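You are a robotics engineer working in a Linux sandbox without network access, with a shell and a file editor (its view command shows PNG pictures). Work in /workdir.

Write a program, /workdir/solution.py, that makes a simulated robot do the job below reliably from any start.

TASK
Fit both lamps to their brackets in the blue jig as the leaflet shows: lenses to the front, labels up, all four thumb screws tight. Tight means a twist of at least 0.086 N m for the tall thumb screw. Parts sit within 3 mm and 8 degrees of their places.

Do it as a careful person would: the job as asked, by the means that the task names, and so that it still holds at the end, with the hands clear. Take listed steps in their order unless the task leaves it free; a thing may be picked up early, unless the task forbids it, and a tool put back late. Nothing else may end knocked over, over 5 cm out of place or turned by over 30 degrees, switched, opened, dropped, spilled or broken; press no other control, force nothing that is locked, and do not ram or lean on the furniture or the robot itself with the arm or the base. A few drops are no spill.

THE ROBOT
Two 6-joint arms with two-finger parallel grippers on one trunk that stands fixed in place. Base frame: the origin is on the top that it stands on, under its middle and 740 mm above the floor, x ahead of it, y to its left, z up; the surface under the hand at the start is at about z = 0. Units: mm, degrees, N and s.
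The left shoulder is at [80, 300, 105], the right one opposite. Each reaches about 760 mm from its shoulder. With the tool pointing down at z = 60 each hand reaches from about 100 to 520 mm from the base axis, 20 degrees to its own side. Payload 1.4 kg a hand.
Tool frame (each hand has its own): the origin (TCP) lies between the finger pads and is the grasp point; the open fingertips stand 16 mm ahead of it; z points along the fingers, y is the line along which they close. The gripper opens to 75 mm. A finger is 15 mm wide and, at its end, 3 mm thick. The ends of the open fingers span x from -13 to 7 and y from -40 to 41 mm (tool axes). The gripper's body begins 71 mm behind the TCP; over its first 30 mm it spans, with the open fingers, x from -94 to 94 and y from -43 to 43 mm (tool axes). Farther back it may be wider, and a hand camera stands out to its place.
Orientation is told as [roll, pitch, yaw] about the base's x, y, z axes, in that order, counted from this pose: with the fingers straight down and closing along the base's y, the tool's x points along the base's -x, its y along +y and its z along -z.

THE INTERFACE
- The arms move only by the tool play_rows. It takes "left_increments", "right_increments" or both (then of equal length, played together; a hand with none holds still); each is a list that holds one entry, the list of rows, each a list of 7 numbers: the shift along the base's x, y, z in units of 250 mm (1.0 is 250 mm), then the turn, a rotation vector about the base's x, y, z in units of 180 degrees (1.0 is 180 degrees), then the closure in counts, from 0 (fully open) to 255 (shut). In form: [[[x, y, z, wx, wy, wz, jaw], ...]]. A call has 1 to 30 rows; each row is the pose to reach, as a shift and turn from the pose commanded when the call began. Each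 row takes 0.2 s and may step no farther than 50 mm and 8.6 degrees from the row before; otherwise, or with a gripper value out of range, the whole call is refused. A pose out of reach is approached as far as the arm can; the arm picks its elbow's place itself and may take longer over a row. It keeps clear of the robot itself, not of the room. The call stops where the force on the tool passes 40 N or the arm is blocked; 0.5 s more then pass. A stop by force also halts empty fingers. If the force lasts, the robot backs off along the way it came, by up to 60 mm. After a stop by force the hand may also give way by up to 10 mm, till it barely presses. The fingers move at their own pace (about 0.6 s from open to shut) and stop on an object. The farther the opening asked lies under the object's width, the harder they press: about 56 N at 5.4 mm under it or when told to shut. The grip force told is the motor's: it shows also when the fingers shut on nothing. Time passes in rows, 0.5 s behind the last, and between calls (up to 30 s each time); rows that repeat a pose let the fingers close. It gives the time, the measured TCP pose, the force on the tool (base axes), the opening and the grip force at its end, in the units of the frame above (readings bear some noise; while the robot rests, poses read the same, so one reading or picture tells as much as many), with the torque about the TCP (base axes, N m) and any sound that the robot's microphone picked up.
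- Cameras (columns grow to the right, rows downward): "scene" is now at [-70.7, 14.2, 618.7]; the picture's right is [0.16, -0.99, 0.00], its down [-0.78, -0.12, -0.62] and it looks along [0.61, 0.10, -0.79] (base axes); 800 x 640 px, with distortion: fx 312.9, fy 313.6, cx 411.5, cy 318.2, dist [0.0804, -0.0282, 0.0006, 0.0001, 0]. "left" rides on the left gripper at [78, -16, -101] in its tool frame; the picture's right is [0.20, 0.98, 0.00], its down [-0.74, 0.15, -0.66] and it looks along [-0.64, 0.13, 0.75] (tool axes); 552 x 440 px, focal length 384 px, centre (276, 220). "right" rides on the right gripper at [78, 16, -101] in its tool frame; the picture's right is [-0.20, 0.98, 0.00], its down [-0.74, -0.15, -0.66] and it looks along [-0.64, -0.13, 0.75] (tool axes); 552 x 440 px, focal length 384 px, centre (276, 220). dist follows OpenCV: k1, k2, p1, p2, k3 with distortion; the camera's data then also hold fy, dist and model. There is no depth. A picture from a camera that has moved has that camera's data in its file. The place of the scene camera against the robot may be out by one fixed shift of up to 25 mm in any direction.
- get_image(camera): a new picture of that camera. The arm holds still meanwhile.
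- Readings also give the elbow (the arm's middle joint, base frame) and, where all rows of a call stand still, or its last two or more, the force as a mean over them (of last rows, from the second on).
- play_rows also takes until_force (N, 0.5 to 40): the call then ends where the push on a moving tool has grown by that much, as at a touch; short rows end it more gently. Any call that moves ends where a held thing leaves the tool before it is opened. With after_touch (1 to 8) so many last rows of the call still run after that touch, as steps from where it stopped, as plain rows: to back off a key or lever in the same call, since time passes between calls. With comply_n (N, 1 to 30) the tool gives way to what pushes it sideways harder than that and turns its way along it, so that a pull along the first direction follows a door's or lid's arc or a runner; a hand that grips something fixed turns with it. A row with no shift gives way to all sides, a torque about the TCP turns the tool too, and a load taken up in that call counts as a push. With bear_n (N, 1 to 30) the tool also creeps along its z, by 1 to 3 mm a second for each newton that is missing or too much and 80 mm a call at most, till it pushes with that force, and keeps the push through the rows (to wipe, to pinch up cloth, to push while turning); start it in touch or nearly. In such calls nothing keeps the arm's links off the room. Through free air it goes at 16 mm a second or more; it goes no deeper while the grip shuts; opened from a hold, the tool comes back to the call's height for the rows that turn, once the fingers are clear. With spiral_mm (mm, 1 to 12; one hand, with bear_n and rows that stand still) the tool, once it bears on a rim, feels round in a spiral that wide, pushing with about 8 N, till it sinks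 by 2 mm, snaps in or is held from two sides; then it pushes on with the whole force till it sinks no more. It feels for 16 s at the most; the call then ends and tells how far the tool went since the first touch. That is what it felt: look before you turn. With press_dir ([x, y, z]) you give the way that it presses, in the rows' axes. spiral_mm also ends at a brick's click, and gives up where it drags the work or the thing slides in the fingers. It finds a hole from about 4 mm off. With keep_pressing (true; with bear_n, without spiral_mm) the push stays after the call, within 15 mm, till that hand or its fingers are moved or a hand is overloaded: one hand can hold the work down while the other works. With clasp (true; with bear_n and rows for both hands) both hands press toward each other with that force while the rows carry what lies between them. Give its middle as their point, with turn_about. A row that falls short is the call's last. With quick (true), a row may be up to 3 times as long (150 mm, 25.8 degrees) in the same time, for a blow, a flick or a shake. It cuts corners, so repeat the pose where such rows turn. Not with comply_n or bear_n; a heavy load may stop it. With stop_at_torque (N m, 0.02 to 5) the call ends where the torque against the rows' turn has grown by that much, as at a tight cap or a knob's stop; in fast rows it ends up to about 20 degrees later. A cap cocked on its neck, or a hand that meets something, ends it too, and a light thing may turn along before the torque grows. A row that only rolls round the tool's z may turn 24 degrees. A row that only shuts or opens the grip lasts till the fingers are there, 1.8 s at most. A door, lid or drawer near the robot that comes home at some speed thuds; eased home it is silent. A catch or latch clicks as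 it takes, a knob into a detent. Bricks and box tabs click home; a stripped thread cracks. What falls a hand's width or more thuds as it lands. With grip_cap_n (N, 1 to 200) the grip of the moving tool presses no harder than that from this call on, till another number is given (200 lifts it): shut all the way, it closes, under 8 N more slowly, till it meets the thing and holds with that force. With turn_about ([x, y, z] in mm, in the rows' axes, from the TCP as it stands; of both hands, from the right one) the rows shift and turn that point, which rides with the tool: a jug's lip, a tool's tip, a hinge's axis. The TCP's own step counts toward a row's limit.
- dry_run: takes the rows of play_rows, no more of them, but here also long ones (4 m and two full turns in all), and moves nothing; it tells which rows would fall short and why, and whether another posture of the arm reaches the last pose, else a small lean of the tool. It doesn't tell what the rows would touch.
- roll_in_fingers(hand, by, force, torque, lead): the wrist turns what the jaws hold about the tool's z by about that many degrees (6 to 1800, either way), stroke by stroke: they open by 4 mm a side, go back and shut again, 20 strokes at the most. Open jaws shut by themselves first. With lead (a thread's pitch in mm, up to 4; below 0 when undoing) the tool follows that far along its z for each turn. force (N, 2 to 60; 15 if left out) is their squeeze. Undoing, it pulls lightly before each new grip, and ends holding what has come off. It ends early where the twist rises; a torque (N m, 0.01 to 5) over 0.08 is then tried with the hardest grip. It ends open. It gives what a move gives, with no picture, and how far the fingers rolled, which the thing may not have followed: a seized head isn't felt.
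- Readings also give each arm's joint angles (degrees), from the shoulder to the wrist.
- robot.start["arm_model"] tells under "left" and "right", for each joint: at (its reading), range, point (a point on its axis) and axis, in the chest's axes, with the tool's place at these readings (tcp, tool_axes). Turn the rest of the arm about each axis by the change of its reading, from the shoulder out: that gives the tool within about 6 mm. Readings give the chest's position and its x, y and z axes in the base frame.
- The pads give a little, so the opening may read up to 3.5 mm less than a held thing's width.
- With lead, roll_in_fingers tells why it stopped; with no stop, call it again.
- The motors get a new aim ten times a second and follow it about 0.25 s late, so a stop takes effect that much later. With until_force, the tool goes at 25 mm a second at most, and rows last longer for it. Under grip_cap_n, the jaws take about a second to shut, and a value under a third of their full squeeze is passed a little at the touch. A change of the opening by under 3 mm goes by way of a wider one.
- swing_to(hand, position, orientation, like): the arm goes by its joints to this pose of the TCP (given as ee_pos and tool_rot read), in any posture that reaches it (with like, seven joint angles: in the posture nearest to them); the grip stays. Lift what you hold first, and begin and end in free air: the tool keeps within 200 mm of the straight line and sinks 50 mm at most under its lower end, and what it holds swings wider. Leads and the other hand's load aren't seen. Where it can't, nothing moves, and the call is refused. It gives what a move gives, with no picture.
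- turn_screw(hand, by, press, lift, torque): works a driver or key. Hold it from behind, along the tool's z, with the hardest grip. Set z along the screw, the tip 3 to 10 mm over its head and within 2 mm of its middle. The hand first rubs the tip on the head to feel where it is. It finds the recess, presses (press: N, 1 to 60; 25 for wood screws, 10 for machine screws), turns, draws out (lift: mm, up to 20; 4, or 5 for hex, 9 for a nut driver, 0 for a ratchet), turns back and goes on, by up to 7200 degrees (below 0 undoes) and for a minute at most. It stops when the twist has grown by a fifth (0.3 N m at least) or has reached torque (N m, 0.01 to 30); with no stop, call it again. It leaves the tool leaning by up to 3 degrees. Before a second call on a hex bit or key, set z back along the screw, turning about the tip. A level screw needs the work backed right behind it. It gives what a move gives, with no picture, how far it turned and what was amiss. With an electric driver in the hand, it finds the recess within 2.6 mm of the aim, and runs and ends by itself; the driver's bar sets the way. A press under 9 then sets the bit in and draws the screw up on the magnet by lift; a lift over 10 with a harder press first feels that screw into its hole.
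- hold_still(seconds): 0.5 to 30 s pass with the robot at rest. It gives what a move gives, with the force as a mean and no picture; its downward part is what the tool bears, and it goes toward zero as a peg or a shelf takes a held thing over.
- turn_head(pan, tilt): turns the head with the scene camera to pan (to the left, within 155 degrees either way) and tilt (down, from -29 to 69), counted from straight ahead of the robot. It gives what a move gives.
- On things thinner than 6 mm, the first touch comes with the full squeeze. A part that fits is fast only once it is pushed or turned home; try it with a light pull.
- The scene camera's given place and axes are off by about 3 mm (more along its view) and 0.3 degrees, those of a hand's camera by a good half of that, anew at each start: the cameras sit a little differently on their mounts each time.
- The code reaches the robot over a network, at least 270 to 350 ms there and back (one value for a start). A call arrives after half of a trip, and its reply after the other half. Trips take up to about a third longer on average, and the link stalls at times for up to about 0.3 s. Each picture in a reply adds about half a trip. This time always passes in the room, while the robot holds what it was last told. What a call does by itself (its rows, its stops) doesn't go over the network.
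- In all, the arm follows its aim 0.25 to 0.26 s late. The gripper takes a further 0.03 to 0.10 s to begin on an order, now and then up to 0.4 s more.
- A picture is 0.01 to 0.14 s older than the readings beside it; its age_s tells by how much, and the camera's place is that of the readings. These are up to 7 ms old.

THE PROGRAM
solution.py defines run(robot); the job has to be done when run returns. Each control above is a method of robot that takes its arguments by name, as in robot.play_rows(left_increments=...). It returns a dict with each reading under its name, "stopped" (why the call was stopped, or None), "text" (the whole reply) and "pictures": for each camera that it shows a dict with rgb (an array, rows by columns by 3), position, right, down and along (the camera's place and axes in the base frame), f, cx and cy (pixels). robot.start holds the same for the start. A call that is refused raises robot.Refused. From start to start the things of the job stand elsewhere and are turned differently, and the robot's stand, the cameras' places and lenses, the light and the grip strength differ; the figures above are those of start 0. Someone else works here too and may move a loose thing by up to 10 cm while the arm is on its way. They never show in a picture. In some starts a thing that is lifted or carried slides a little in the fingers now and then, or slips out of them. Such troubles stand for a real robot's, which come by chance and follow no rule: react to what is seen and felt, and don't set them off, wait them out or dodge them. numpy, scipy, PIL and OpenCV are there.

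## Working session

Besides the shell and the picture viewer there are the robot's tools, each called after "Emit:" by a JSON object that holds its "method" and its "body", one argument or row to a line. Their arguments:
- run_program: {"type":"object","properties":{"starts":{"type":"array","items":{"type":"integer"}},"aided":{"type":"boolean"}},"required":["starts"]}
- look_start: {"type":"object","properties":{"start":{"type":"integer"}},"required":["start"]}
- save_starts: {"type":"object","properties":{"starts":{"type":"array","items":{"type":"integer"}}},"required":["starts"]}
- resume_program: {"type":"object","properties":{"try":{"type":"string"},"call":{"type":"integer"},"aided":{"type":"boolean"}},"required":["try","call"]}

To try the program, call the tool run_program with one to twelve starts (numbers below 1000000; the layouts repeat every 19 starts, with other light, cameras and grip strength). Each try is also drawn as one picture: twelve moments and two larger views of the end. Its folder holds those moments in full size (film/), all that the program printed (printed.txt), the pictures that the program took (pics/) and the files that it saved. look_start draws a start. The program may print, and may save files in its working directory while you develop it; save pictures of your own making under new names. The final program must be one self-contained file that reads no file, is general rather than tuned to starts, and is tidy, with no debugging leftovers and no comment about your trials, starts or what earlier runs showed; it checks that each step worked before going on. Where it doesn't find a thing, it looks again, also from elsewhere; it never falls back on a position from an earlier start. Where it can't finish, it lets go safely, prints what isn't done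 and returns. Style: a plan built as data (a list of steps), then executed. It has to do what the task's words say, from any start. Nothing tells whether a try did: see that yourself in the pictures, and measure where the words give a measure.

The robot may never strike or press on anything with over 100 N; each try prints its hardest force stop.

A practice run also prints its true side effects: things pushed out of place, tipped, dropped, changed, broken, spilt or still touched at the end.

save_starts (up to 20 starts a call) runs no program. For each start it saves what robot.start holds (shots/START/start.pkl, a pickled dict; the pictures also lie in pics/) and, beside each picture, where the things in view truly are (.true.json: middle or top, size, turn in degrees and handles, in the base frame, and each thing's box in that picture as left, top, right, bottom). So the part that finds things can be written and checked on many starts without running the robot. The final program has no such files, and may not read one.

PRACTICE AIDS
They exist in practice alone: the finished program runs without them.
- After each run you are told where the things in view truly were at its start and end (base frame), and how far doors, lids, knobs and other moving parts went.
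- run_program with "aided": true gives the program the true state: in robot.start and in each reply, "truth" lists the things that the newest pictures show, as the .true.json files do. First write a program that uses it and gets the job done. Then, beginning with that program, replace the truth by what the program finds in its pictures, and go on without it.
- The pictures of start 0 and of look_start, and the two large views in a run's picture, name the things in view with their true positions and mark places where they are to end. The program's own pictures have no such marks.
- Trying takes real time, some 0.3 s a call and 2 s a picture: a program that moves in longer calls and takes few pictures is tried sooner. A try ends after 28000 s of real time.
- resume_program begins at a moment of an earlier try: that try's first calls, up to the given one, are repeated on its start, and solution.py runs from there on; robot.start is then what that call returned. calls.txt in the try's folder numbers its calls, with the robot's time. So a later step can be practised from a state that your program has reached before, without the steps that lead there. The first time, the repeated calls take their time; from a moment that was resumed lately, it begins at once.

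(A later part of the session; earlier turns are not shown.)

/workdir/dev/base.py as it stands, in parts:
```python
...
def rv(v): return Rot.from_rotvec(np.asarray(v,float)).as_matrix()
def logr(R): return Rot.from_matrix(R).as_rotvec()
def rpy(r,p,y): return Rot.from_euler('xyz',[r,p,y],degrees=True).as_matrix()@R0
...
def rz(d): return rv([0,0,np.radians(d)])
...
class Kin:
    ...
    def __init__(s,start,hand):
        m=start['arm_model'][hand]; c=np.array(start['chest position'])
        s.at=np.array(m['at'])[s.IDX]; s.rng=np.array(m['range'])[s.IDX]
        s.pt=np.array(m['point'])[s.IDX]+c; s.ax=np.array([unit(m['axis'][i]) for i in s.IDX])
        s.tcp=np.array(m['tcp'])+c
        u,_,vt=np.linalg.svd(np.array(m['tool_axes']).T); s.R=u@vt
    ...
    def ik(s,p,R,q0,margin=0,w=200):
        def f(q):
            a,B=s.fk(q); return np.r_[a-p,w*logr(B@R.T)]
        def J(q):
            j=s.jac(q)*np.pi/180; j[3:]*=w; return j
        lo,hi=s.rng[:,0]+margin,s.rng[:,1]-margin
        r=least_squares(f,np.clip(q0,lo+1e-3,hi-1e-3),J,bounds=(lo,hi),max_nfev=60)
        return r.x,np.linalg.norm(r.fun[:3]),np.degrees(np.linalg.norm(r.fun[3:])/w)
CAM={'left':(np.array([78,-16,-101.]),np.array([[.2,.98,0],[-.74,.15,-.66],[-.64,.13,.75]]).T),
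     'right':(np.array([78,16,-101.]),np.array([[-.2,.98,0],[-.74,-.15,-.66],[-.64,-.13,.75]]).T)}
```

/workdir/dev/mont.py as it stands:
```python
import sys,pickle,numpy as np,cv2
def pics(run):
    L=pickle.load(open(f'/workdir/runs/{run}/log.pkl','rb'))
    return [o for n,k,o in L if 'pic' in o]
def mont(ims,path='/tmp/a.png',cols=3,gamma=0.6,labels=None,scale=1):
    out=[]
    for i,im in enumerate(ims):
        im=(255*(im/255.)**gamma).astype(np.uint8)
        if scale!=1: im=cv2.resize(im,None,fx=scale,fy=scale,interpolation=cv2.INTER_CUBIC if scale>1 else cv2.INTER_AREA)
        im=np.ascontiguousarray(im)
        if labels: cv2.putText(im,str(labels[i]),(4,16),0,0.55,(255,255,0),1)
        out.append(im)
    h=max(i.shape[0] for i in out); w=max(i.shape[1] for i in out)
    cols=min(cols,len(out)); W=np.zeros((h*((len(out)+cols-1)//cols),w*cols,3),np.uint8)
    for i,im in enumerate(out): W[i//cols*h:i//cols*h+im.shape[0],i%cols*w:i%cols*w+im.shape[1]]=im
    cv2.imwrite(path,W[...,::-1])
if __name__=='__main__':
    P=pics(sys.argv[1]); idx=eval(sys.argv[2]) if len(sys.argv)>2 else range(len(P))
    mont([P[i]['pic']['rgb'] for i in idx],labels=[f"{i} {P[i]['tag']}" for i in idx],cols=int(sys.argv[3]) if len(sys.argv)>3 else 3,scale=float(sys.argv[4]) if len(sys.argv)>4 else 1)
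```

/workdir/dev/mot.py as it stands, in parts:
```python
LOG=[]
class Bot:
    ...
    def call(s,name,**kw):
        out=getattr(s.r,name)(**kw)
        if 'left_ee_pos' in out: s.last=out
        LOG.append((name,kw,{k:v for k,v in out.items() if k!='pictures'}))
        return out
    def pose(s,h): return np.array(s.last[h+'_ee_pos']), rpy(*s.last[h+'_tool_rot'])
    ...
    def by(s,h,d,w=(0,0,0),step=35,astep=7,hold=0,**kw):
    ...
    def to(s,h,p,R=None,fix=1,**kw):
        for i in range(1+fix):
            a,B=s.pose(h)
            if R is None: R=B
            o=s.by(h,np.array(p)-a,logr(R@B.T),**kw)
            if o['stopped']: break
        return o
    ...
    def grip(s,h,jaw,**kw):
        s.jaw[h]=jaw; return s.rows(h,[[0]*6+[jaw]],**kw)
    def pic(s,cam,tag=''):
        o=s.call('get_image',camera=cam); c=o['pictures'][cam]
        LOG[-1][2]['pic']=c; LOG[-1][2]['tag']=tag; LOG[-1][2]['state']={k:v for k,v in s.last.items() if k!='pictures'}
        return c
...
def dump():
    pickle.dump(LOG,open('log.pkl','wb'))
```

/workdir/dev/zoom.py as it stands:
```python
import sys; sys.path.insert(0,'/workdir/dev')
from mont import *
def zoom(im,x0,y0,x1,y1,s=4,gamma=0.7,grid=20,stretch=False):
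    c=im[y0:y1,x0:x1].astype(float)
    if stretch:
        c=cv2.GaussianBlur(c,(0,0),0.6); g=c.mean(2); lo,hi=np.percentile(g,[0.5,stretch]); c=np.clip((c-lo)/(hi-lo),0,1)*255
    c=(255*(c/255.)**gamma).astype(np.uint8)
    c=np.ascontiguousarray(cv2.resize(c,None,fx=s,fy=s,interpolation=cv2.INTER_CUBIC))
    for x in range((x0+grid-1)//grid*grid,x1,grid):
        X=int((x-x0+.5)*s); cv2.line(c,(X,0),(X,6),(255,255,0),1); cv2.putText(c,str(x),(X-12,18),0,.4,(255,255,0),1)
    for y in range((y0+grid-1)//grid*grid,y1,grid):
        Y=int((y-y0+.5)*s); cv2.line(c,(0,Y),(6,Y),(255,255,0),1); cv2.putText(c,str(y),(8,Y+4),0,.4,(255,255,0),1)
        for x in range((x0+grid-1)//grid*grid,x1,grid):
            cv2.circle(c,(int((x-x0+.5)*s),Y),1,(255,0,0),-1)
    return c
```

```bash
cd /workdir/dev; cat > vis.py <<'E'
from base import *
from scipy.spatial import ConvexHull
class View:
    def __init__(s,c):
        s.rgb=c['rgb']; s.p=np.array(c['position'],float)
        u,_,vt=np.linalg.svd(np.c_[c['right'],c['down'],c['along']]); s.R=u@vt
        s.f=np.array([c['f'],c.get('fy',c['f'])]); s.c=np.array([c['cx'],c['cy']])
        s.img=cv2.GaussianBlur(s.rgb.astype(np.float32),(0,0),0.8)
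    def proj(s,Y): return Y[...,:2]/Y[...,2:]*s.f+s.c
    def ray(s,uv):
        uv=np.asarray(uv,float); return np.concatenate([(uv-s.c)/s.f,np.ones(uv.shape[:-1]+(1,))],-1)
class Model:
    def __init__(s,solids):
        s.V=np.vstack(solids); s.planes=[]; E=[]; off=0
        for k,v in enumerate(solids):
            h=ConvexHull(v); s.planes.append(np.unique(h.equations.round(5),axis=0))
            for i,(tri,nb) in enumerate(zip(h.simplices,h.neighbors)):
                for j in range(3):
                    if nb[j]>i and h.equations[i,:3]@h.equations[nb[j],:3]<0.9999:
                        a,b=np.delete(tri,j); E.append(np.r_[a+off,b+off,k,h.equations[i,:3],h.equations[nb[j],:3]])
            off+=len(v)
        E=np.array(E); s.a,s.b,s.k=E[:,:3].astype(int).T; s.n1,s.n2=E[:,3:6],E[:,6:]
    def hidden(s,eye,X,eps=0.4):
        d=eye-X; L=np.linalg.norm(d,axis=1,keepdims=True); d=d/L; out=np.zeros(len(X),bool)
        for P in s.planes:
            g=X@P[:,:3].T+P[:,3]+0.05; r=d@P[:,:3].T
            t=-g/np.where(np.abs(r)<1e-9,1e-9,r)
            lo=np.maximum(np.where(r<0,t,-1e9).max(1),0); hi=np.minimum(np.where(r>=0,t,1e9).min(1),L[:,0])
            out|=hi-lo>eps
        return out
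    def samples(s,eye,step=2.0,sharp=0.85):
        A,B=s.V[s.a],s.V[s.b]; f1=((eye-A)*s.n1).sum(1)>0; f2=((eye-A)*s.n2).sum(1)>0
        e=np.nonzero((f1!=f2)|(f1&((s.n1*s.n2).sum(1)<sharp)))[0]
        n=np.maximum(1,np.round(np.linalg.norm(B-A,axis=1)[e]/step)).astype(int)
        fr=np.concatenate([(np.arange(m)+.5)/m for m in n]); e=np.repeat(e,n)
        X=A[e]+fr[:,None]*(B-A)[e]; ok=~s.hidden(eye,X)
        return e[ok],fr[ok],(f1!=f2)[e[ok]]
    def points(s,e,fr,V=None):
        V=s.V if V is None else V
        return V[s.a[e]]*(1-fr[:,None])+V[s.b[e]]*fr[:,None]
def box(x0,x1,y0,y1,z0,z1): return np.array([[x,y,z] for x in(x0,x1) for y in(y0,y1) for z in(z0,z1)],float)
def prism(prof,axis,a,b): return np.vstack([np.insert(np.array(prof,float),axis,c,1) for c in(a,b)])
def circle(r,n=24,c=(0,0)):
    a=np.arange(n)*2*np.pi/n; return np.c_[np.cos(a),np.sin(a)]*r+c
MY=np.array([1,-1,1.])
def search(img,uv,n,reach,soft=None):
    t=np.arange(-reach-1,reach+1.01,0.5,dtype=np.float32)
    q=(uv[:,None]+n[:,None]*t[None,:,None]).astype(np.float32)
    pr=cv2.remap(img,q[...,0],q[...,1],cv2.INTER_LINEAR,borderMode=cv2.BORDER_REPLICATE)
    g=pr[:,2:]-pr[:,:-2]; g=np.linalg.norm(g,axis=2) if g.ndim==3 else np.maximum(g,0); t=t[1:-1]
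    pk=(g[:,1:-1]>=g[:,:-2])&(g[:,1:-1]>g[:,2:])
    sc=np.sqrt(g[:,1:-1])*pk*np.exp(-.5*(t[1:-1]/(soft or reach))**2)
    i=sc.argmax(1)+1; j=np.arange(len(i)); a,b,c=g[j,i-1],g[j,i],g[j,i+1]
    return t[i]+0.25*(a-c)/np.minimum(a-2*b+c,-1e-6)*pk[j,i-1], b*pk[j,i-1]
def measure(v,m,R,t,reach,step=2,mask=None,img=None):
    "R,t: model to camera"
    e,fr,sil=m.samples(-R.T@t,step); X=m.points(e,fr); Y=X@R.T+t
    uv=v.proj(Y); T=v.proj(Y+(m.V[m.b[e]]-m.V[m.a[e]])@R.T*1e-3)-uv
    n=np.c_[T[:,1],-T[:,0]]/(np.linalg.norm(T,axis=1,keepdims=True)+1e-12)
    H,W=v.rgb.shape[:2]; ok=(Y[:,2]>10)&(uv[:,0]>2)&(uv[:,0]<W-3)&(uv[:,1]>2)&(uv[:,1]<H-3)
    if mask is not None:
        i=np.clip(uv,0,[W-1,H-1]).astype(int); ok&=~mask[i[:,1],i[:,0]]
    e,fr,sil,uv,n=e[ok],fr[ok],sil[ok],uv[ok],n[ok]
    d,g=search(v.img if img is None else img,uv,n,reach)
    return e,fr,uv+n*d[:,None],n,g,sil
def draw(v,m,R,t,s=3,crop=None,gamma=.6):
    e,fr,sil=m.samples(-R.T@t,1.0); Y=m.points(e,fr)@R.T+t; uv=v.proj(Y[Y[:,2]>10])
    x0,y0,x1,y1=crop or (0,0,552,440)
    im=cv2.resize((255*(v.rgb[y0:y1,x0:x1]/255.)**gamma).astype(np.uint8),None,fx=s,fy=s,interpolation=cv2.INTER_CUBIC)
    for u in (uv-[x0,y0]+.5)*s-.5:
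        if abs(u).max()<1e4: cv2.circle(im,(int(round(u[0])),int(round(u[1]))),1 if s>2 else 0,(255,0,0),-1)
    return im
E
cat > ba2.py <<'E'
from vis import *
from mont import *
P=pics('002_start6')
par=dict(xf=-30,xb=36,w=48,t=10,sx=13,si=44.5,sh=8.7,sj=40,sk=3,fx1=-26.6,fw=23.4,fh=23.8,fx2=-23,fh2=17.5,fx3=-20,fh3=13,fx4=-16,fh4=8,bx0=17.1,bx1=29.2,bh0=16,bh1=17.4,bx2=15,bh2=10,px1=35,pi=15.4,ph0=26.8,ph1=31.1,
 qx0=-20,qx1=26,qw=22,qh=-40,gx0=-55,gx1=200,gw=55,gt=6)
def nest(p):
    g=type('o',(),p)
    stop=prism([(g.w,0),(g.w,g.sh),(g.si,g.sh),(g.sj,g.sk),(g.sj,0)],0,-g.sx,g.sx)
    post=prism([(g.bx1,0),(g.xb,0),(g.xb,g.ph1),(g.px1,g.ph1),(g.bx1,g.ph0)],1,g.pi,g.fw)
    return [box(g.xf,g.xb,-g.w,g.w,-g.t,0),stop,stop*MY,
      prism([(g.xf,0),(g.xf,g.fh),(g.fx1,g.fh),(g.fx2,g.fh2),(g.fx2,0)],1,-g.fw,g.fw),
      prism([(g.fx2,0),(g.fx2,g.fh3),(g.fx3,g.fh3),(g.fx4,g.fh4),(g.fx4,0)],1,-g.fw,g.fw),
      prism([(g.bx1,0),(g.bx1,g.bh1),(g.bx0,g.bh0),(g.bx2,g.bh2),(g.bx2,0)],1,-g.fw,g.fw),post,post*MY,
      box(g.qx0,g.qx1,-g.qw,g.qw,g.qh,-g.t)]
def jig(p):
    n=nest(p); return n+[a+[140,0,0] for a in n]+[box(p['gx0'],p['gx1'],-p['gw'],p['gw'],p['qh']-p['gt'],p['qh'])]
X0={3:[-2.78,-5.89,3.71,-7.83,.42,4.2],4:[-.98,-13.86,-2.51,-9.62,.32,4.83],5:[-4.76,-6.18,-.7,-8.65,2.02,4.29],13:[-9.45,-4.83,-7.3,3.77,-7.46,.91]}
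views={i:View(P[i]['pic']) for i in X0}; poses={}
for i,x in X0.items():
    v=views[i]; x=np.array(x); R=(rv(x[3:]/200)@v.R).T; poses[i]=(R,R@(np.array([298,20,50])-v.p-x[:3]))
if __name__=='__main__':
    m=Model(jig(par))
    mont([draw(views[i],m,*poses[i],s=2,crop=(30,0,430,330)) for i in X0],cols=2,gamma=1)
E
python3 ba2.py
```

```text
(no output)
```

View /tmp/a.png

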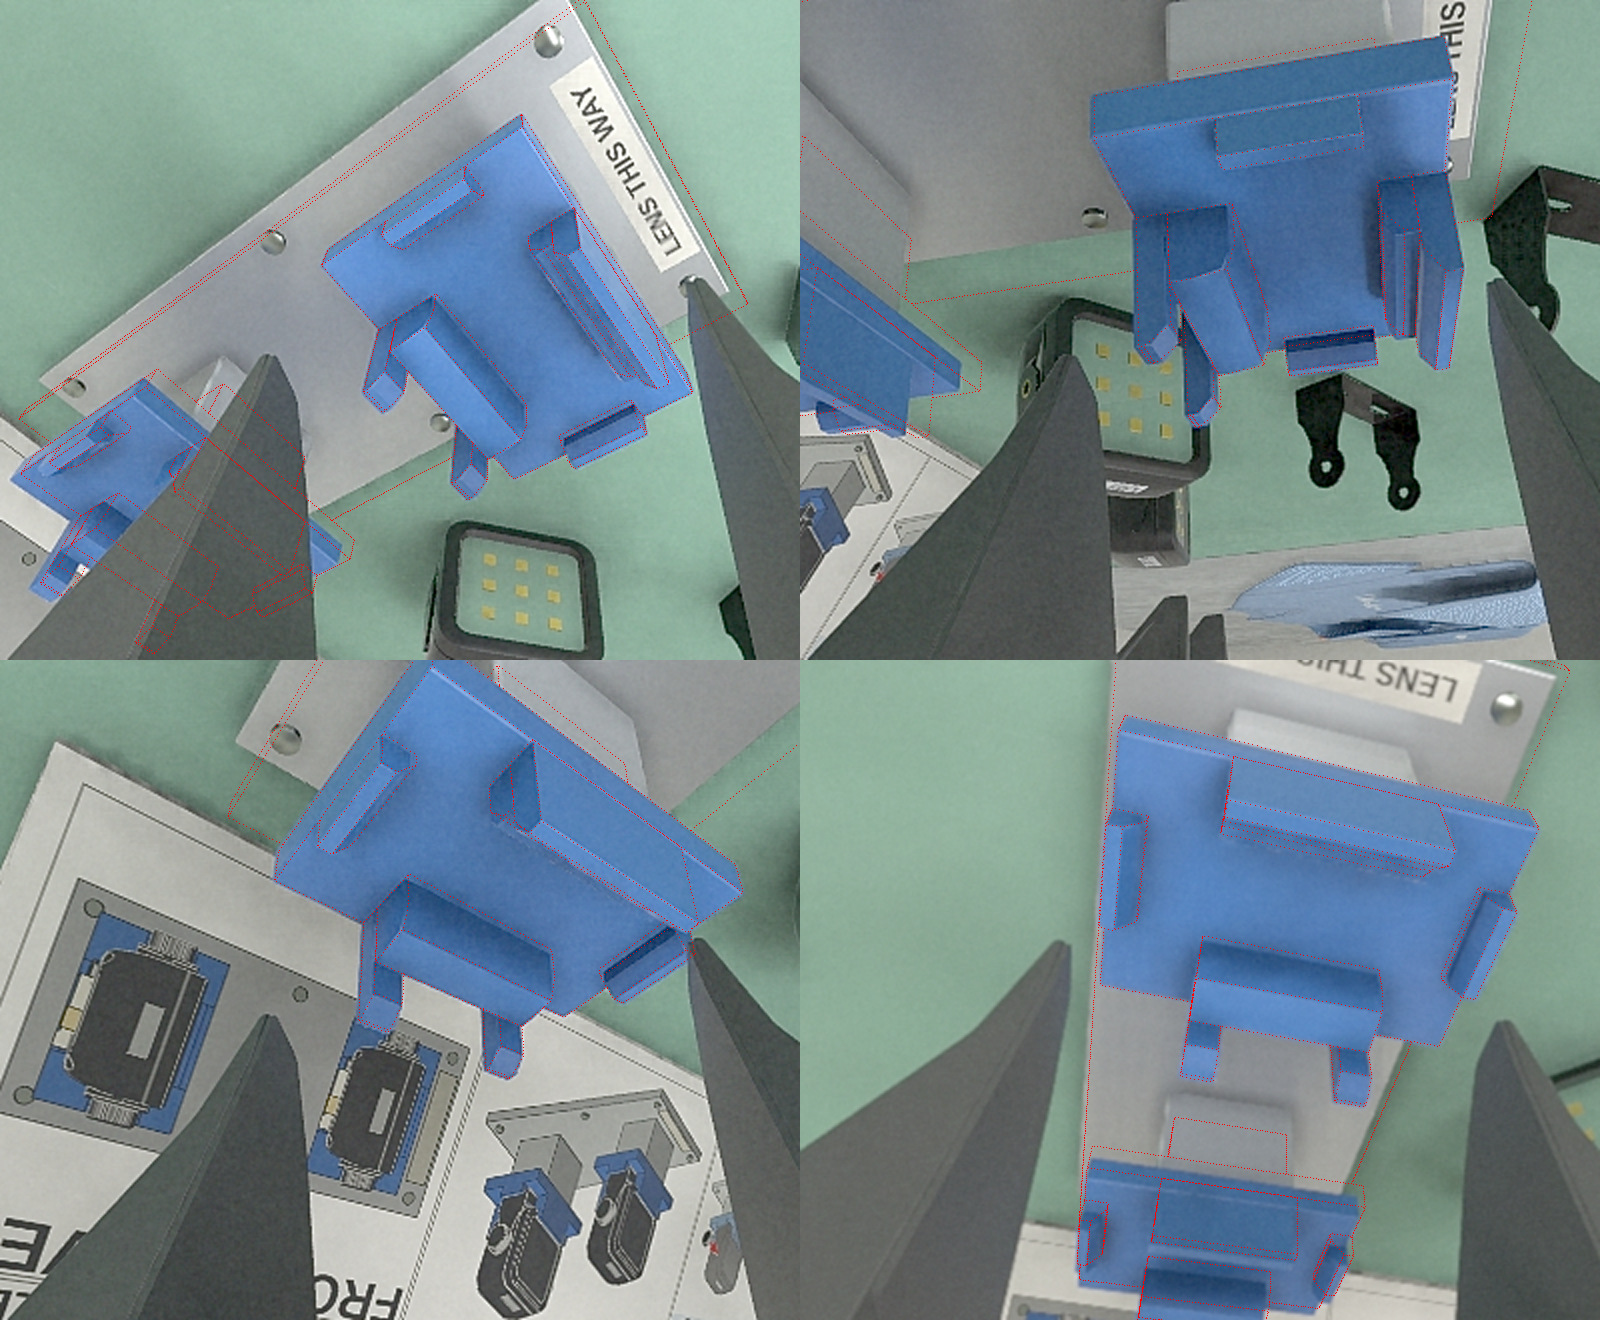

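```bash
cd /workdir/dev; cat > /tmp/k.py <<'E'
import sys; sys.path.insert(0,'/workdir/dev')
from base import *
s=pickle.load(open('/workdir/shots/0/start.pkl','rb'))
rng=np.random.default_rng(0)
for h,sg in [('left',1),('right',-1)]:
    k=Kin(s,h)
    for jy in [-70,30,85,130]:
      for x in [260,320,465]:
        line=''
        for roll in range(-180,180,30):
            R=rpy(-90*sg,0,0)@rz(roll*sg); p=np.array([x,jy+sg*32,97])
            best=None
            for t in range(5):
                q0=np.array([20,rng.uniform(0,50),rng.uniform(60,140),rng.uniform(-80,80),rng.choice([20,160]),rng.uniform(-100,100)])
                q,e,a=k.ik(p,R,q0,w=60)
                if best is None or a+e<best[1]+best[2]: best=(q,e,a)
                if a+e<.01: break
            line+=('   ok(%3d,%3d)'%(best[0][3],best[0][4]) if best[2]<.1 else '  %5.1f deg  '%best[2])
        print(h[0],jy,x,line)
print(list(range(-180,180,30)), rpy(-90,0,0), rpy(-90,0,0)@rz(90))
E
python3 /tmp/k.py
```

```text
l -70 260     2.5 deg      7.6 deg     33.3 deg     28.7 deg     17.5 deg      1.4 deg     ok(-85, 35)   ok(-80, 35)   ok(-76, 37)   ok(-75, 40)   ok(-79, 43)   ok(-86, 46)
l -70 320     0.4 deg      4.9 deg     28.8 deg     24.8 deg     15.0 deg      1.0 deg     ok(-78, 29)   ok(-73, 29)   ok(-71, 31)   ok(-71, 33)   ok(-75, 35)   ok(-81, 37)
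l -70 465    ok(-70, 25)    0.8 deg     20.3 deg     18.2 deg     10.9 deg      0.7 deg     ok(-57, 20)   ok(-55, 21)   ok(-55, 21)   ok(-56, 22)   ok(-60, 24)   ok(-65, 25)
l 30 260     3.5 deg     12.2 deg     16.7 deg     14.2 deg      8.6 deg      2.1 deg      0.7 deg     ok(-85, 16)   ok(-80, 17)   ok(-78, 19)   ok(-81, 21)    0.7 deg  
l 30 320     1.5 deg      9.3 deg     13.8 deg     11.7 deg      7.0 deg      0.5 deg     ok(-83, 13)   ok(-78, 13)   ok(-75, 14)   ok(-75, 15)   ok(-79, 16)   ok(-87, 17)
l 30 465    ok(-75, 11)    0.4 deg      9.7 deg      8.2 deg      4.9 deg      0.3 deg     ok(-62,  9)   ok(-59,  9)   ok(-59,  9)   ok(-60, 10)   ok(-64, 10)   ok(-70, 11)
l 85 260     2.8 deg     15.3 deg     57.7 deg      3.6 deg      2.1 deg      0.7 deg      0.3 deg     ok(-86,  4)   ok(-80,  4)   ok(-78,  4)   ok(-81,  5)    1.8 deg  
l 85 320     0.5 deg      4.5 deg     39.1 deg      2.9 deg      1.7 deg      0.1 deg     ok(-84,  3)   ok(-79,  3)   ok(-76,  3)   ok(-76,  3)   ok(-79,  4)   ok(-87,  4)
l 85 465    ok(-76,  2)   ok(-82,  2)    3.0 deg      2.1 deg      1.2 deg     ok(-64,  2)   ok(-63,  2)   ok(-60,  2)   ok(-59,  2)   ok(-61,  2)   ok(-65,  2)   ok(-71,  2)
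l 130 260    13.8 deg     15.2 deg      0.5 deg      1.0 deg      1.7 deg      2.5 deg      3.1 deg      3.6 deg      3.9 deg      6.2 deg      7.6 deg      8.4 deg  
l 130 320     2.8 deg     15.1 deg      2.0 deg      2.2 deg      2.5 deg      2.9 deg      3.2 deg      3.4 deg      3.6 deg      5.0 deg      6.1 deg      7.0 deg  
l 130 465     5.6 deg      2.8 deg      2.9 deg      3.0 deg      3.1 deg      3.2 deg      3.3 deg      3.3 deg      3.3 deg      3.3 deg      4.3 deg      5.1 deg  
r -70 260     4.2 deg      8.8 deg      7.9 deg      6.6 deg      4.0 deg      1.2 deg      0.5 deg     ok(-86,  7)   ok(-80,  8)   ok(-78,  8)   ok(-81, 10)    2.4 deg  
r -70 320     0.9 deg      7.4 deg      6.5 deg     66.7 deg      3.2 deg      0.2 deg     ok(-84,  5)   ok(-79,  6)   ok(-76,  6)   ok(-76,  6)   ok(-79,  7)   ok(-87,  8)
r -70 465    ok(-76,  4)    0.2 deg     23.7 deg      3.7 deg      2.2 deg      0.1 deg     ok(-62,  4)   ok(-60,  4)   ok(-59,  4)   ok(-61,  4)   ok(-65,  4)   ok(-70,  4)
r 30 260     3.2 deg      9.5 deg     27.4 deg     23.6 deg     14.4 deg      2.2 deg      0.2 deg     ok(-82, 28)   ok(-78, 30)   ok(-77, 33)   ok(-80, 36)    0.4 deg  
r 30 320     1.2 deg      6.8 deg     23.3 deg     20.0 deg     12.1 deg      0.8 deg     ok(-80, 23)   ok(-76, 23)   ok(-73, 25)   ok(-73, 26)   ok(-77, 28)   ok(-84, 30)
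r 30 465    ok(-73, 20)    0.7 deg     16.8 deg     14.4 deg      8.6 deg      0.6 deg     ok(-59, 16)   ok(-57, 16)   ok(-56, 17)   ok(-58, 17)   ok(-62, 18)   ok(-67, 19)
r 85 260     2.0 deg      6.8 deg     35.3 deg     30.4 deg     18.5 deg      1.2 deg     ok(-84, 37)   ok(-79, 38)   ok(-75, 40)   ok(-75, 43)   ok(-78, 46)   ok(-85, 49)
r 85 320    ok(-87, 40)    4.1 deg     30.6 deg     26.4 deg     15.9 deg      1.1 deg     ok(-77, 31)   ok(-72, 32)   ok(-70, 33)   ok(-71, 35)   ok(-74, 38)   ok(-80, 40)
r 85 465    ok(-69, 27)    0.9 deg     19.9 deg     19.6 deg     11.7 deg      0.8 deg     ok(-56, 22)   ok(-54, 22)   ok(-54, 23)   ok(-56, 24)   ok(-59, 25)   ok(-64, 26)
r 130 260     0.2 deg      4.3 deg     33.4 deg     34.9 deg     21.0 deg      1.4 deg     ok(-80, 43)   ok(-75, 44)   ok(-72, 46)   ok(-72, 49)   ok(-75, 52)   ok(-81, 55)
r 130 320    ok(-82, 46)    1.8 deg     31.1 deg     30.7 deg     18.5 deg      1.2 deg     ok(-73, 37)   ok(-69, 37)   ok(-67, 39)   ok(-68, 41)   ok(-71, 44)   ok(-76, 46)
r 130 465    ok(-66, 32)    1.1 deg     18.9 deg     23.4 deg     14.0 deg      0.9 deg     ok(-53, 27)   ok(-50, 27)   ok(-50, 28)   ok(-53, 29)   ok(-56, 31)   ok(-61, 32)
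[-180, -150, -120, -90, -60, -30, 0, 30, 60, 90, 120, 150] [[-1.  0.  0.]
 [ 0.  0. -1.]
 [ 0. -1. -0.]] [[-0.  1.  0.]
 [ 0.  0. -1.]
 [-1. -0. -0.]]
```

```bash
cd /workdir/dev
cat > e2.py <<'E'
def view(b,h,target,R,dist,tag,up=14,zt=170):
    cp,cR=CAM[h]
    d=R@cR@np.array([0,-np.sin(np.radians(up)),np.cos(np.radians(up))])
    p=np.array(target)-d*dist-R@cp
    q,e,a=b.kin[h].ik(p,R,b.q(h),margin=2)
    if e>3: print(tag,'unreachable',p,q); return
    a,B=b.pose(h)
    if np.degrees(np.linalg.norm(logr(R@B.T)))>45:
        zt=max(a[2],p[2],zt)
        b.to(h,(a+p)/2*[1,1,0]+[0,0,zt],rv(logr(R@B.T)/2)@B,fix=0)
    b.to(h,p,R,hold=2)
    b.pic(h,tag)
def run(robot):
    b=Bot(robot); L,Rr='left','right'
    try:
        b.to(Rr,[330,-330,110],rpy(0,25,0))
        b.to(L,[300,400,170],rpy(0,20,0))
        for h in (L,Rr):
            for j in (0,90,170,255,0):
                b.grip(h,j); b.call('hold_still',seconds=0.5); b.pic(h,'jaw%d'%j); print(h,j,b.last[h+'_opening'],b.last[h+'_gripper_force'])
        b.to(L,[330,60,170],rpy(0,0,0))
        view(b,Rr,[330,23,175],rpy(0,-30,90),200,'fing',up=5); b.pic('scene','fing')
        view(b,Rr,[330,23,175],rpy(0,-40,70),190,'fing',up=5)
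        b.to(Rr,[330,-250,200],rpy(0,0,30))
        b.to(L,[300,350,200],rpy(0,0,0))
        for h,sg in ((Rr,-1),(L,1)):
            for t,r,d in [((302,20,55),(0,0,0),200),((370,20,55),(0,0,0),240),((442,20,55),(0,-15,0),190),((442,20,55),(0,-15,-45),200),((370,20,55),(0,-10,-90),260),
                          ((442,20,55),(0,-30,-90),185),((302,20,55),(0,-30,-90),185),((302,20,55),(0,0,-90),190),((302,20,55),(0,-10,-135),200),((302,20,55),(0,-10,-45),185),
                          ((302,20,55),(-30,0,0),200),((442,20,55),(-30,-10,0),200),((302,20,55),(-45,0,0),230),((302,20,55),(0,-15,30),200),((370,20,55),(0,-25,0),250)]:
                view(b,h,t,rpy(r[0]*sg,r[1],r[2]*sg),d,'jig')
            b.to(h,[300,sg*330,200],rpy(0,0,0))
        for pan,tilt in ((0,55),(20,45),(-20,65)):
            b.call('turn_head',pan=pan,tilt=tilt); b.pic('scene','scene')
        h=Rr
        b.to(h,[330,-150,150],rpy(0,-20,60))
        for ax in range(3):
            for s in [1]*10+[-1]*12:
                b.by(h,np.eye(3)[ax]*s); LOG[-1][2]['tag']='step'
    finally:
        dump()
E
cat base.py mot.py e2.py > ../solution.py
```

```text
(no output)
```

Emit:
{"method": "run_program", "body": {
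  "starts": [6]
}}

```text
start 6: the program ran to its end; ended at 270 s after 216 calls; force stops 1, the hardest at 40 N; side effects: none; picture: runs/003_start6/film.png
truly, at the start (base frame, mm): steel lamp bracket middle [204.0, 114.0, 28.0], turned -30.0 degrees; taped spot lamp middle [398.0, 157.0, 33.0], turned -49.0 degrees; steel lamp bracket middle [295.0, 261.0, 28.0], turned -60.0 degrees; taped spot lamp middle [433.0, 304.0, 33.0], turned -97.0 degrees; tall thumb screw middle [204.0, -250.0, 17.0], turned -74.0 degrees; tall thumb screw middle [190.0, -202.0, 17.0], turned -74.0 degrees; tall thumb screw middle [177.0, -154.0, 17.0], turned -74.0 degrees; tall thumb screw middle [380.0, -156.0, 9.0], turned -161.0 degrees; leaflet middle [616.0, 135.0, 133.0], turned -92.0 degrees; screw holder middle [183.0, -178.0, 8.0], turned -74.0 degrees
truly, at the end (base frame, mm): steel lamp bracket middle [204.0, 114.0, 28.0], turned -30.0 degrees; taped spot lamp middle [398.0, 157.0, 33.0], turned -49.0 degrees; steel lamp bracket middle [295.0, 261.0, 28.0], turned -60.0 degrees; taped spot lamp middle [433.0, 304.0, 33.0], turned -97.0 degrees; tall thumb screw middle [204.0, -250.0, 17.0], turned -74.0 degrees; tall thumb screw middle [190.0, -202.0, 17.0], turned -74.0 degrees; tall thumb screw middle [177.0, -154.0, 17.0], turned -74.0 degrees; tall thumb screw middle [380.0, -156.0, 9.0], turned -161.0 degrees; screw holder middle [183.0, -178.0, 8.0], turned -74.0 degrees; leaflet middle [616.0, 135.0, 133.0], turned -92.0 degrees
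left 0 75.1 0.1
left 90 48.8 0.1
left 170 25.2 0.1
left 255 0.0 40.3
left 0 75.1 0.0
right 0 75.1 0.1
right 90 48.8 0.1
right 170 25.2 0.1
right 255 0.0 39.7
right 0 74.4 0.1
jig unreachable [341.93  25.56 166.97] [44.71 36.26 49.95 86.   89.35 45.32]
jig unreachable [362.64 -38.88 176.34] [ 42.44  29.39  55.55  86.    82.79 -46.99]
jig unreachable [341.93  14.44 166.97] [41.03 31.63 56.59 86.   89.51 41.41]
  stopped: stopped in row 6 (left hand): the force on the tool passed its limit at 40 N (the readings are from after the stop); the commanded pose is now the measured one
```

```bash
cd /workdir; cat > /tmp/z.py <<'E'
import sys; sys.path.insert(0,'/workdir/dev')
from zoom import *
P=pics('003_start6')
print([(i,p['tag']) for i,p in enumerate(P)])
mont([P[i]['pic']['rgb'] for i in (0,2,3,8,10,12)],labels=[0,2,3,8,10,12])
L=pickle.load(open('runs/003_start6/log.pkl','rb'))
for i,(n,k,o) in enumerate(L):
    if o.get('stopped'):
        for j in (i-2,i): print(j,L[j][2]['text'][:420])
    if o.get('tag')=='step': print(o['right_ee_pos'],o['right_wrist_force'],o['right_joint angles'])
E
python3 /tmp/z.py
```

```text
[(0, 'jaw0'), (1, 'jaw90'), (2, 'jaw170'), (3, 'jaw255'), (4, 'jaw0'), (5, 'jaw0'), (6, 'jaw90'), (7, 'jaw170'), (8, 'jaw255'), (9, 'jaw0'), (10, 'fing'), (11, 'fing'), (12, 'fing'), (13, 'jig'), (14, 'jig'), (15, 'jig'), (16, 'jig'), (17, 'jig'), (18, 'jig'), (19, 'jig'), (20, 'jig'), (21, 'jig'), (22, 'jig'), (23, 'jig'), (24, 'jig'), (25, 'jig'), (26, 'jig'), (27, 'jig'), (28, 'jig'), (29, 'jig'), (30, 'jig'), (31, 'jig'), (32, 'jig'), (33, 'jig'), (34, 'jig'), (35, 'jig'), (36, 'jig'), (37, 'jig'), (38, 'jig'), (39, 'jig'), (40, 'scene'), (41, 'scene'), (42, 'scene')]
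108 t: 143.7
left_ee_pos: [437.5, 55.3, 101.1]
left_tool_rot: [-0.8, -29.6, -90.2]
left_wrist_force: [-3.6, 1.5, -0.5]
left_mean force: [-4.12, 1.04, -0.67]
left_ft_torque: [0.09, 0.03, 0.1]
left_opening: 75.1
left_gripper_force: 0.0
left_joint angles: [27.9, 32.0, 0.0, 69.4, 64.5, 63.7, -59.2]
left_elbow: [201.0, 225.0, 328.8]
right_ee_pos: [297.9, -291.7, 196.8]
right_tool_rot: [0.2, -5.6, 0.1]
right_wrist_force: [-1.4
110 t: 146.1
left_ee_pos: [375.6, 52.9, 95.4]
left_tool_rot: [12.2, -29.7, -94.7]
left_wrist_force: [-2.3, 1.1, -0.9]
left_mean force: [13.27, -3.02, -7.9]
left_ft_torque: [0.05, 0.13, 0.01]
left_opening: 74.7
left_gripper_force: 0.1
left_joint angles: [35.4, 10.1, 0.0, 102.9, 40.1, 72.1, -51.7]
left_elbow: [114.2, 261.0, 365.0]
right_ee_pos: [298.1, -291.6, 196.9]
right_tool_rot: [0.2, -5.7, 0.1]
right_wrist_force: [0.1
[332.1, -149.9, 150.5] [0.5, 0.9, 2.8] [27.4, 0.7, 0.0, 97.8, 64.2, 79.5, -31.4]
[332.4, -149.8, 150.4] [0.3, -0.5, 2.2] [27.4, 0.7, 0.0, 97.8, 64.1, 79.4, -31.5]
[332.6, -149.8, 148.5] [-0.9, -1.6, 0.4] [27.4, 1.0, 0.0, 97.8, 64.1, 79.4, -31.7]
[333.1, -149.8, 147.3] [-1.0, -0.8, -0.3] [27.3, 1.3, 0.0, 97.8, 64.1, 79.4, -31.7]
[333.5, -149.7, 146.1] [-2.2, -1.0, -0.3] [27.3, 1.5, 0.0, 97.8, 64.1, 79.4, -31.8]
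[333.6, -149.8, 145.1] [-2.3, -0.9, -0.1] [27.3, 1.7, 0.0, 97.8, 64.1, 79.4, -31.8]
[333.9, -150.4, 144.5] [-2.4, -0.9, -0.8] [27.2, 1.9, 0.0, 97.8, 64.1, 79.3, -32.0]
[334.4, -150.2, 142.6] [-3.5, -1.1, -1.4] [27.1, 2.2, 0.0, 97.8, 64.1, 79.3, -32.1]
[334.5, -150.2, 142.5] [-3.9, -1.3, -2.5] [27.1, 2.3, 0.0, 97.7, 64.1, 79.3, -32.1]
[334.9, -150.3, 141.5] [-3.8, -0.6, -1.9] [27.1, 2.5, 0.0, 97.7, 64.1, 79.2, -32.2]
[335.0, -150.2, 141.6] [-3.4, -1.8, -2.7] [27.1, 2.5, 0.0, 97.7, 64.1, 79.2, -32.3]
[334.9, -149.9, 141.8] [-2.6, -1.5, -1.5] [27.2, 2.5, 0.0, 97.7, 64.1, 79.2, -32.2]
[334.7, -149.7, 142.0] [-2.5, -0.5, -0.4] [27.2, 2.5, 0.0, 97.7, 64.1, 79.2, -32.2]
[334.6, -149.6, 142.1] [-0.7, -0.2, -0.3] [27.2, 2.5, 0.0, 97.6, 64.1, 79.2, -32.2]
[334.6, -149.4, 142.2] [-0.1, -0.8, 0.7] [27.3, 2.5, 0.0, 97.6, 64.1, 79.2, -32.2]
[334.5, -149.3, 142.2] [0.9, 0.3, 1.3] [27.3, 2.5, 0.0, 97.6, 64.1, 79.2, -32.2]
[334.4, -148.7, 142.2] [1.2, -0.4, 1.0] [27.4, 2.5, 0.0, 97.6, 64.1, 79.2, -32.2]
[334.4, -148.8, 142.2] [1.7, 1.4, 1.5] [27.4, 2.4, 0.0, 97.7, 64.1, 79.2, -32.2]
[334.2, -148.6, 142.2] [2.7, 1.0, 1.8] [27.4, 2.4, 0.0, 97.7, 64.1, 79.2, -32.2]
[334.0, -148.4, 142.2] [3.9, 0.7, 2.6] [27.4, 2.4, 0.0, 97.7, 64.1, 79.2, -32.2]
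[333.3, -148.8, 141.5] [4.4, 0.9, 2.4] [27.5, 2.4, 0.0, 97.9, 64.1, 79.2, -32.2]
[332.7, -149.0, 141.4] [4.1, 1.5, 2.7] [27.5, 2.3, 0.0, 98.0, 64.1, 79.2, -32.2]
[332.4, -148.5, 141.4] [5.1, 1.3, 2.4] [27.6, 2.2, 0.0, 98.0, 64.1, 79.2, -32.2]
[331.6, -147.4, 141.1] [4.1, 1.2, 2.8] [27.8, 2.2, 0.0, 98.0, 64.1, 79.2, -32.1]
[331.2, -146.7, 141.2] [3.2, 0.9, 1.6] [28.0, 2.2, 0.0, 98.0, 64.1, 79.2, -32.0]
[330.4, -145.3, 141.1] [2.7, 1.4, 0.8] [28.2, 2.2, 0.0, 98.1, 64.0, 79.2, -31.8]
[330.3, -145.3, 141.0] [2.2, 0.6, 0.3] [28.2, 2.2, 0.0, 98.1, 64.0, 79.2, -31.8]
[330.5, -143.7, 141.3] [2.7, -0.2, 3.0] [28.4, 2.2, 0.0, 98.1, 63.8, 79.2, -31.6]
[330.2, -143.0, 141.2] [2.0, 0.6, 1.7] [28.6, 2.2, 0.0, 98.1, 63.7, 79.2, -31.4]
[329.8, -142.5, 141.1] [0.6, -1.6, -0.2] [28.7, 2.2, 0.0, 98.1, 63.7, 79.2, -31.3]
[328.8, -141.2, 141.2] [1.6, -0.2, 0.4] [29.0, 2.2, 0.0, 98.1, 63.7, 79.2, -31.0]
[328.5, -140.0, 141.0] [-0.3, 0.1, 0.6] [29.1, 2.2, 0.0, 98.1, 63.6, 79.2, -30.9]
[328.5, -140.0, 141.1] [0.6, -0.6, 0.3] [29.1, 2.2, 0.0, 98.1, 63.6, 79.2, -30.8]
[328.5, -140.0, 141.1] [1.6, 0.7, 0.3] [29.1, 2.2, 0.0, 98.1, 63.6, 79.2, -30.8]
[329.0, -140.8, 141.2] [2.2, -0.4, 1.5] [29.0, 2.2, 0.0, 98.1, 63.6, 79.2, -30.9]
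[329.2, -141.1, 141.2] [0.1, 0.1, 1.1] [28.9, 2.2, 0.0, 98.1, 63.6, 79.2, -30.9]
[329.3, -141.5, 141.1] [2.6, 1.4, 1.7] [28.8, 2.2, 0.0, 98.1, 63.6, 79.2, -30.9]
[329.3, -141.7, 141.0] [2.3, 1.4, 1.4] [28.8, 2.2, 0.0, 98.2, 63.6, 79.2, -30.9]
[329.4, -141.8, 141.0] [3.4, 1.8, 2.2] [28.8, 2.2, 0.0, 98.2, 63.6, 79.2, -30.9]
[329.7, -142.5, 141.2] [1.6, 1.9, 1.5] [28.7, 2.2, 0.0, 98.2, 63.6, 79.2, -30.9]
[329.9, -143.2, 141.3] [2.7, 2.4, 1.9] [28.5, 2.2, 0.0, 98.2, 63.6, 79.2, -31.0]
[330.9, -144.9, 140.9] [3.1, 2.3, 2.1] [28.1, 2.1, 0.0, 98.2, 63.6, 79.2, -31.3]
[330.9, -145.0, 140.9] [3.3, 2.5, 1.7] [28.1, 2.1, 0.0, 98.2, 63.6, 79.2, -31.3]
[331.6, -146.1, 141.1] [3.3, 2.5, 2.1] [27.9, 2.1, 0.0, 98.3, 63.6, 79.2, -31.5]
[331.6, -146.1, 141.0] [3.1, 1.8, 2.5] [27.9, 2.1, 0.0, 98.3, 63.7, 79.2, -31.5]
[331.6, -146.4, 141.1] [2.8, 2.3, 1.7] [27.9, 2.1, 0.0, 98.3, 63.7, 79.2, -31.6]
[331.7, -147.0, 141.4] [1.6, 2.1, 1.3] [27.8, 2.0, 0.0, 98.3, 63.7, 79.2, -31.7]
[331.7, -147.1, 141.4] [1.1, 1.6, 0.7] [27.8, 2.0, 0.0, 98.3, 63.7, 79.2, -31.7]
[331.7, -147.2, 141.5] [0.8, 1.8, -0.6] [27.8, 2.0, 0.0, 98.3, 63.7, 79.2, -31.7]
[331.7, -147.2, 141.6] [0.4, 0.9, -1.4] [27.8, 2.0, 0.0, 98.3, 63.7, 79.2, -31.7]
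[331.2, -147.6, 141.6] [0.3, 0.9, -1.8] [27.8, 2.0, 0.0, 98.2, 63.9, 79.2, -31.7]
[330.3, -147.9, 141.7] [0.8, 1.0, -1.5] [27.8, 2.0, 0.0, 98.2, 64.2, 79.2, -31.7]
[329.4, -148.4, 141.8] [-1.1, 0.6, -2.6] [27.8, 2.0, 0.0, 98.2, 64.4, 79.2, -31.7]
[328.8, -148.7, 142.1] [0.2, 0.8, -3.4] [27.8, 2.0, 0.0, 98.1, 64.7, 79.2, -31.7]
[329.2, -149.0, 142.7] [-0.7, -0.7, -3.1] [27.7, 2.0, 0.0, 98.0, 64.7, 79.2, -31.7]
[329.3, -148.8, 142.8] [0.1, -0.8, -1.0] [27.8, 2.0, 0.0, 98.0, 64.7, 79.2, -31.7]
[329.4, -148.9, 142.9] [-0.2, 0.9, -1.1] [27.7, 1.9, 0.0, 98.0, 64.7, 79.1, -31.7]
[329.4, -148.8, 143.0] [0.2, 0.8, -1.5] [27.7, 1.9, 0.0, 98.0, 64.7, 79.1, -31.7]
[329.3, -148.8, 143.0] [2.1, 1.3, 1.1] [27.8, 1.9, 0.0, 98.0, 64.7, 79.1, -31.7]
[329.4, -148.9, 143.0] [2.1, 0.8, 0.7] [27.7, 1.9, 0.0, 98.0, 64.7, 79.1, -31.7]
[329.5, -148.9, 143.0] [2.8, 2.0, 1.3] [27.7, 1.9, 0.0, 98.0, 64.7, 79.1, -31.7]
[329.3, -148.9, 143.0] [2.7, 1.8, 1.6] [27.7, 1.9, 0.0, 98.0, 64.6, 79.1, -31.7]
[329.9, -148.3, 143.1] [4.1, 1.9, 2.7] [27.7, 1.9, 0.0, 98.0, 64.4, 79.1, -31.7]
[330.1, -148.4, 142.2] [3.2, 1.6, 2.2] [27.7, 1.9, 0.0, 98.2, 64.2, 79.1, -31.7]
[330.4, -148.4, 141.5] [3.3, 2.2, 3.2] [27.7, 1.9, 0.0, 98.4, 64.0, 79.1, -31.7]
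[330.4, -148.3, 141.2] [2.5, 2.3, 1.3] [27.7, 1.9, 0.0, 98.5, 63.9, 79.1, -31.7]
```

View /tmp/a.png

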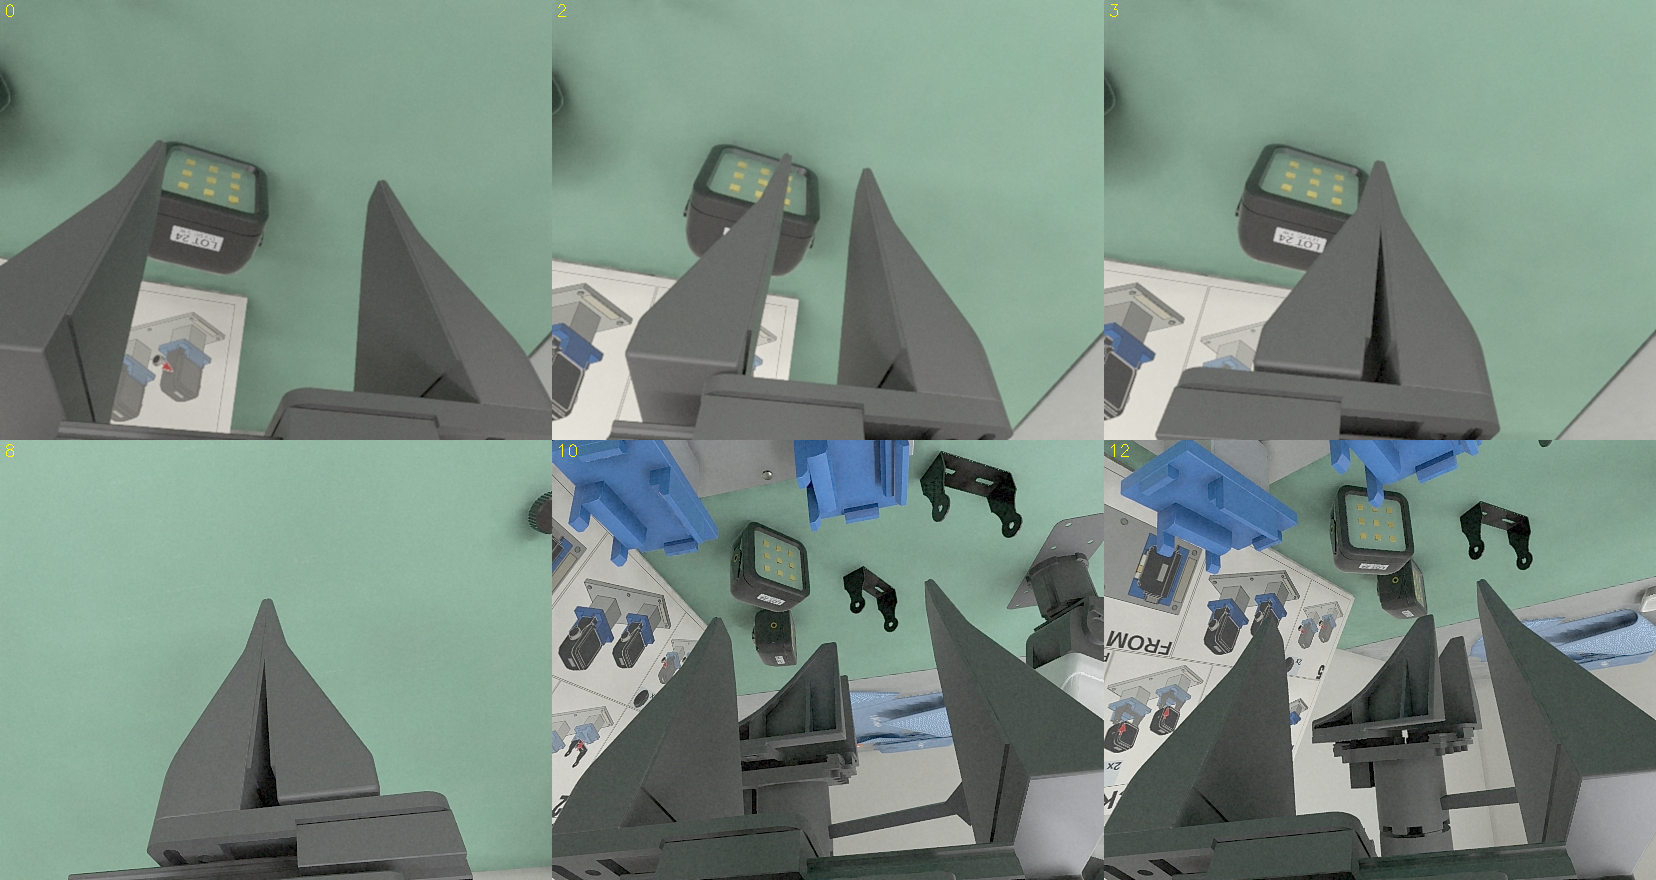

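```bash
cd /workdir; cat > /tmp/z.py <<'E'
import sys; sys.path.insert(0,'/workdir/dev')
from zoom import *
from vis import *
P=pics('003_start6')
def toolcam(o,h):
    v=View(o['pic']); s=o['state']; R=rpy(*s[h+'_tool_rot']); p=np.array(s[h+'_ee_pos'])
    return v,R.T@(v.p-p),R.T@v.R
ims=[]
for i,h,y in ((0,'left',37.5),(5,'right',-37.5)):
    v,cp,cR=toolcam(P[i],h); print(h,cp,cR.T.round(4).tolist())
    x,z=np.meshgrid(np.arange(-70,30,.2),np.arange(30,-80,-.2)); X=np.dstack([x,x*0+y,z])
    uv=v.proj((X-cp)@cR).astype(np.float32); im=cv2.remap(v.rgb,uv[...,0],uv[...,1],cv2.INTER_CUBIC)
    im=(255*(im/255.)**.6).astype(np.uint8)
    for a in range(-70,30,10):
        cv2.putText(im,str(a),((a+70)*5-8,12),0,.4,(255,255,0),1)
        for b in range(-80,30,10): cv2.circle(im,((a+70)*5,(30-b)*5),1,(255,0,0),-1); cv2.putText(im,str(b),(2,(30-b)*5+4),0,.4,(255,255,0),1)
    ims.append(im)
ims.append(zoom(P[10]['pic']['rgb'],185,190,315,330,s=4,gamma=.5))
mont(ims,gamma=1)
E
python3 /tmp/z.py
```

```text
left [  77.6   -16.46 -101.05] [[0.202, 0.9794, 0.0002], [-0.7397, 0.1527, -0.6554], [-0.6419, 0.1323, 0.7553]]
right [  76.92   15.8  -101.32] [[-0.203, 0.9792, 0.001], [-0.7387, -0.1524, -0.6566], [-0.6427, -0.134, 0.7543]]
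```

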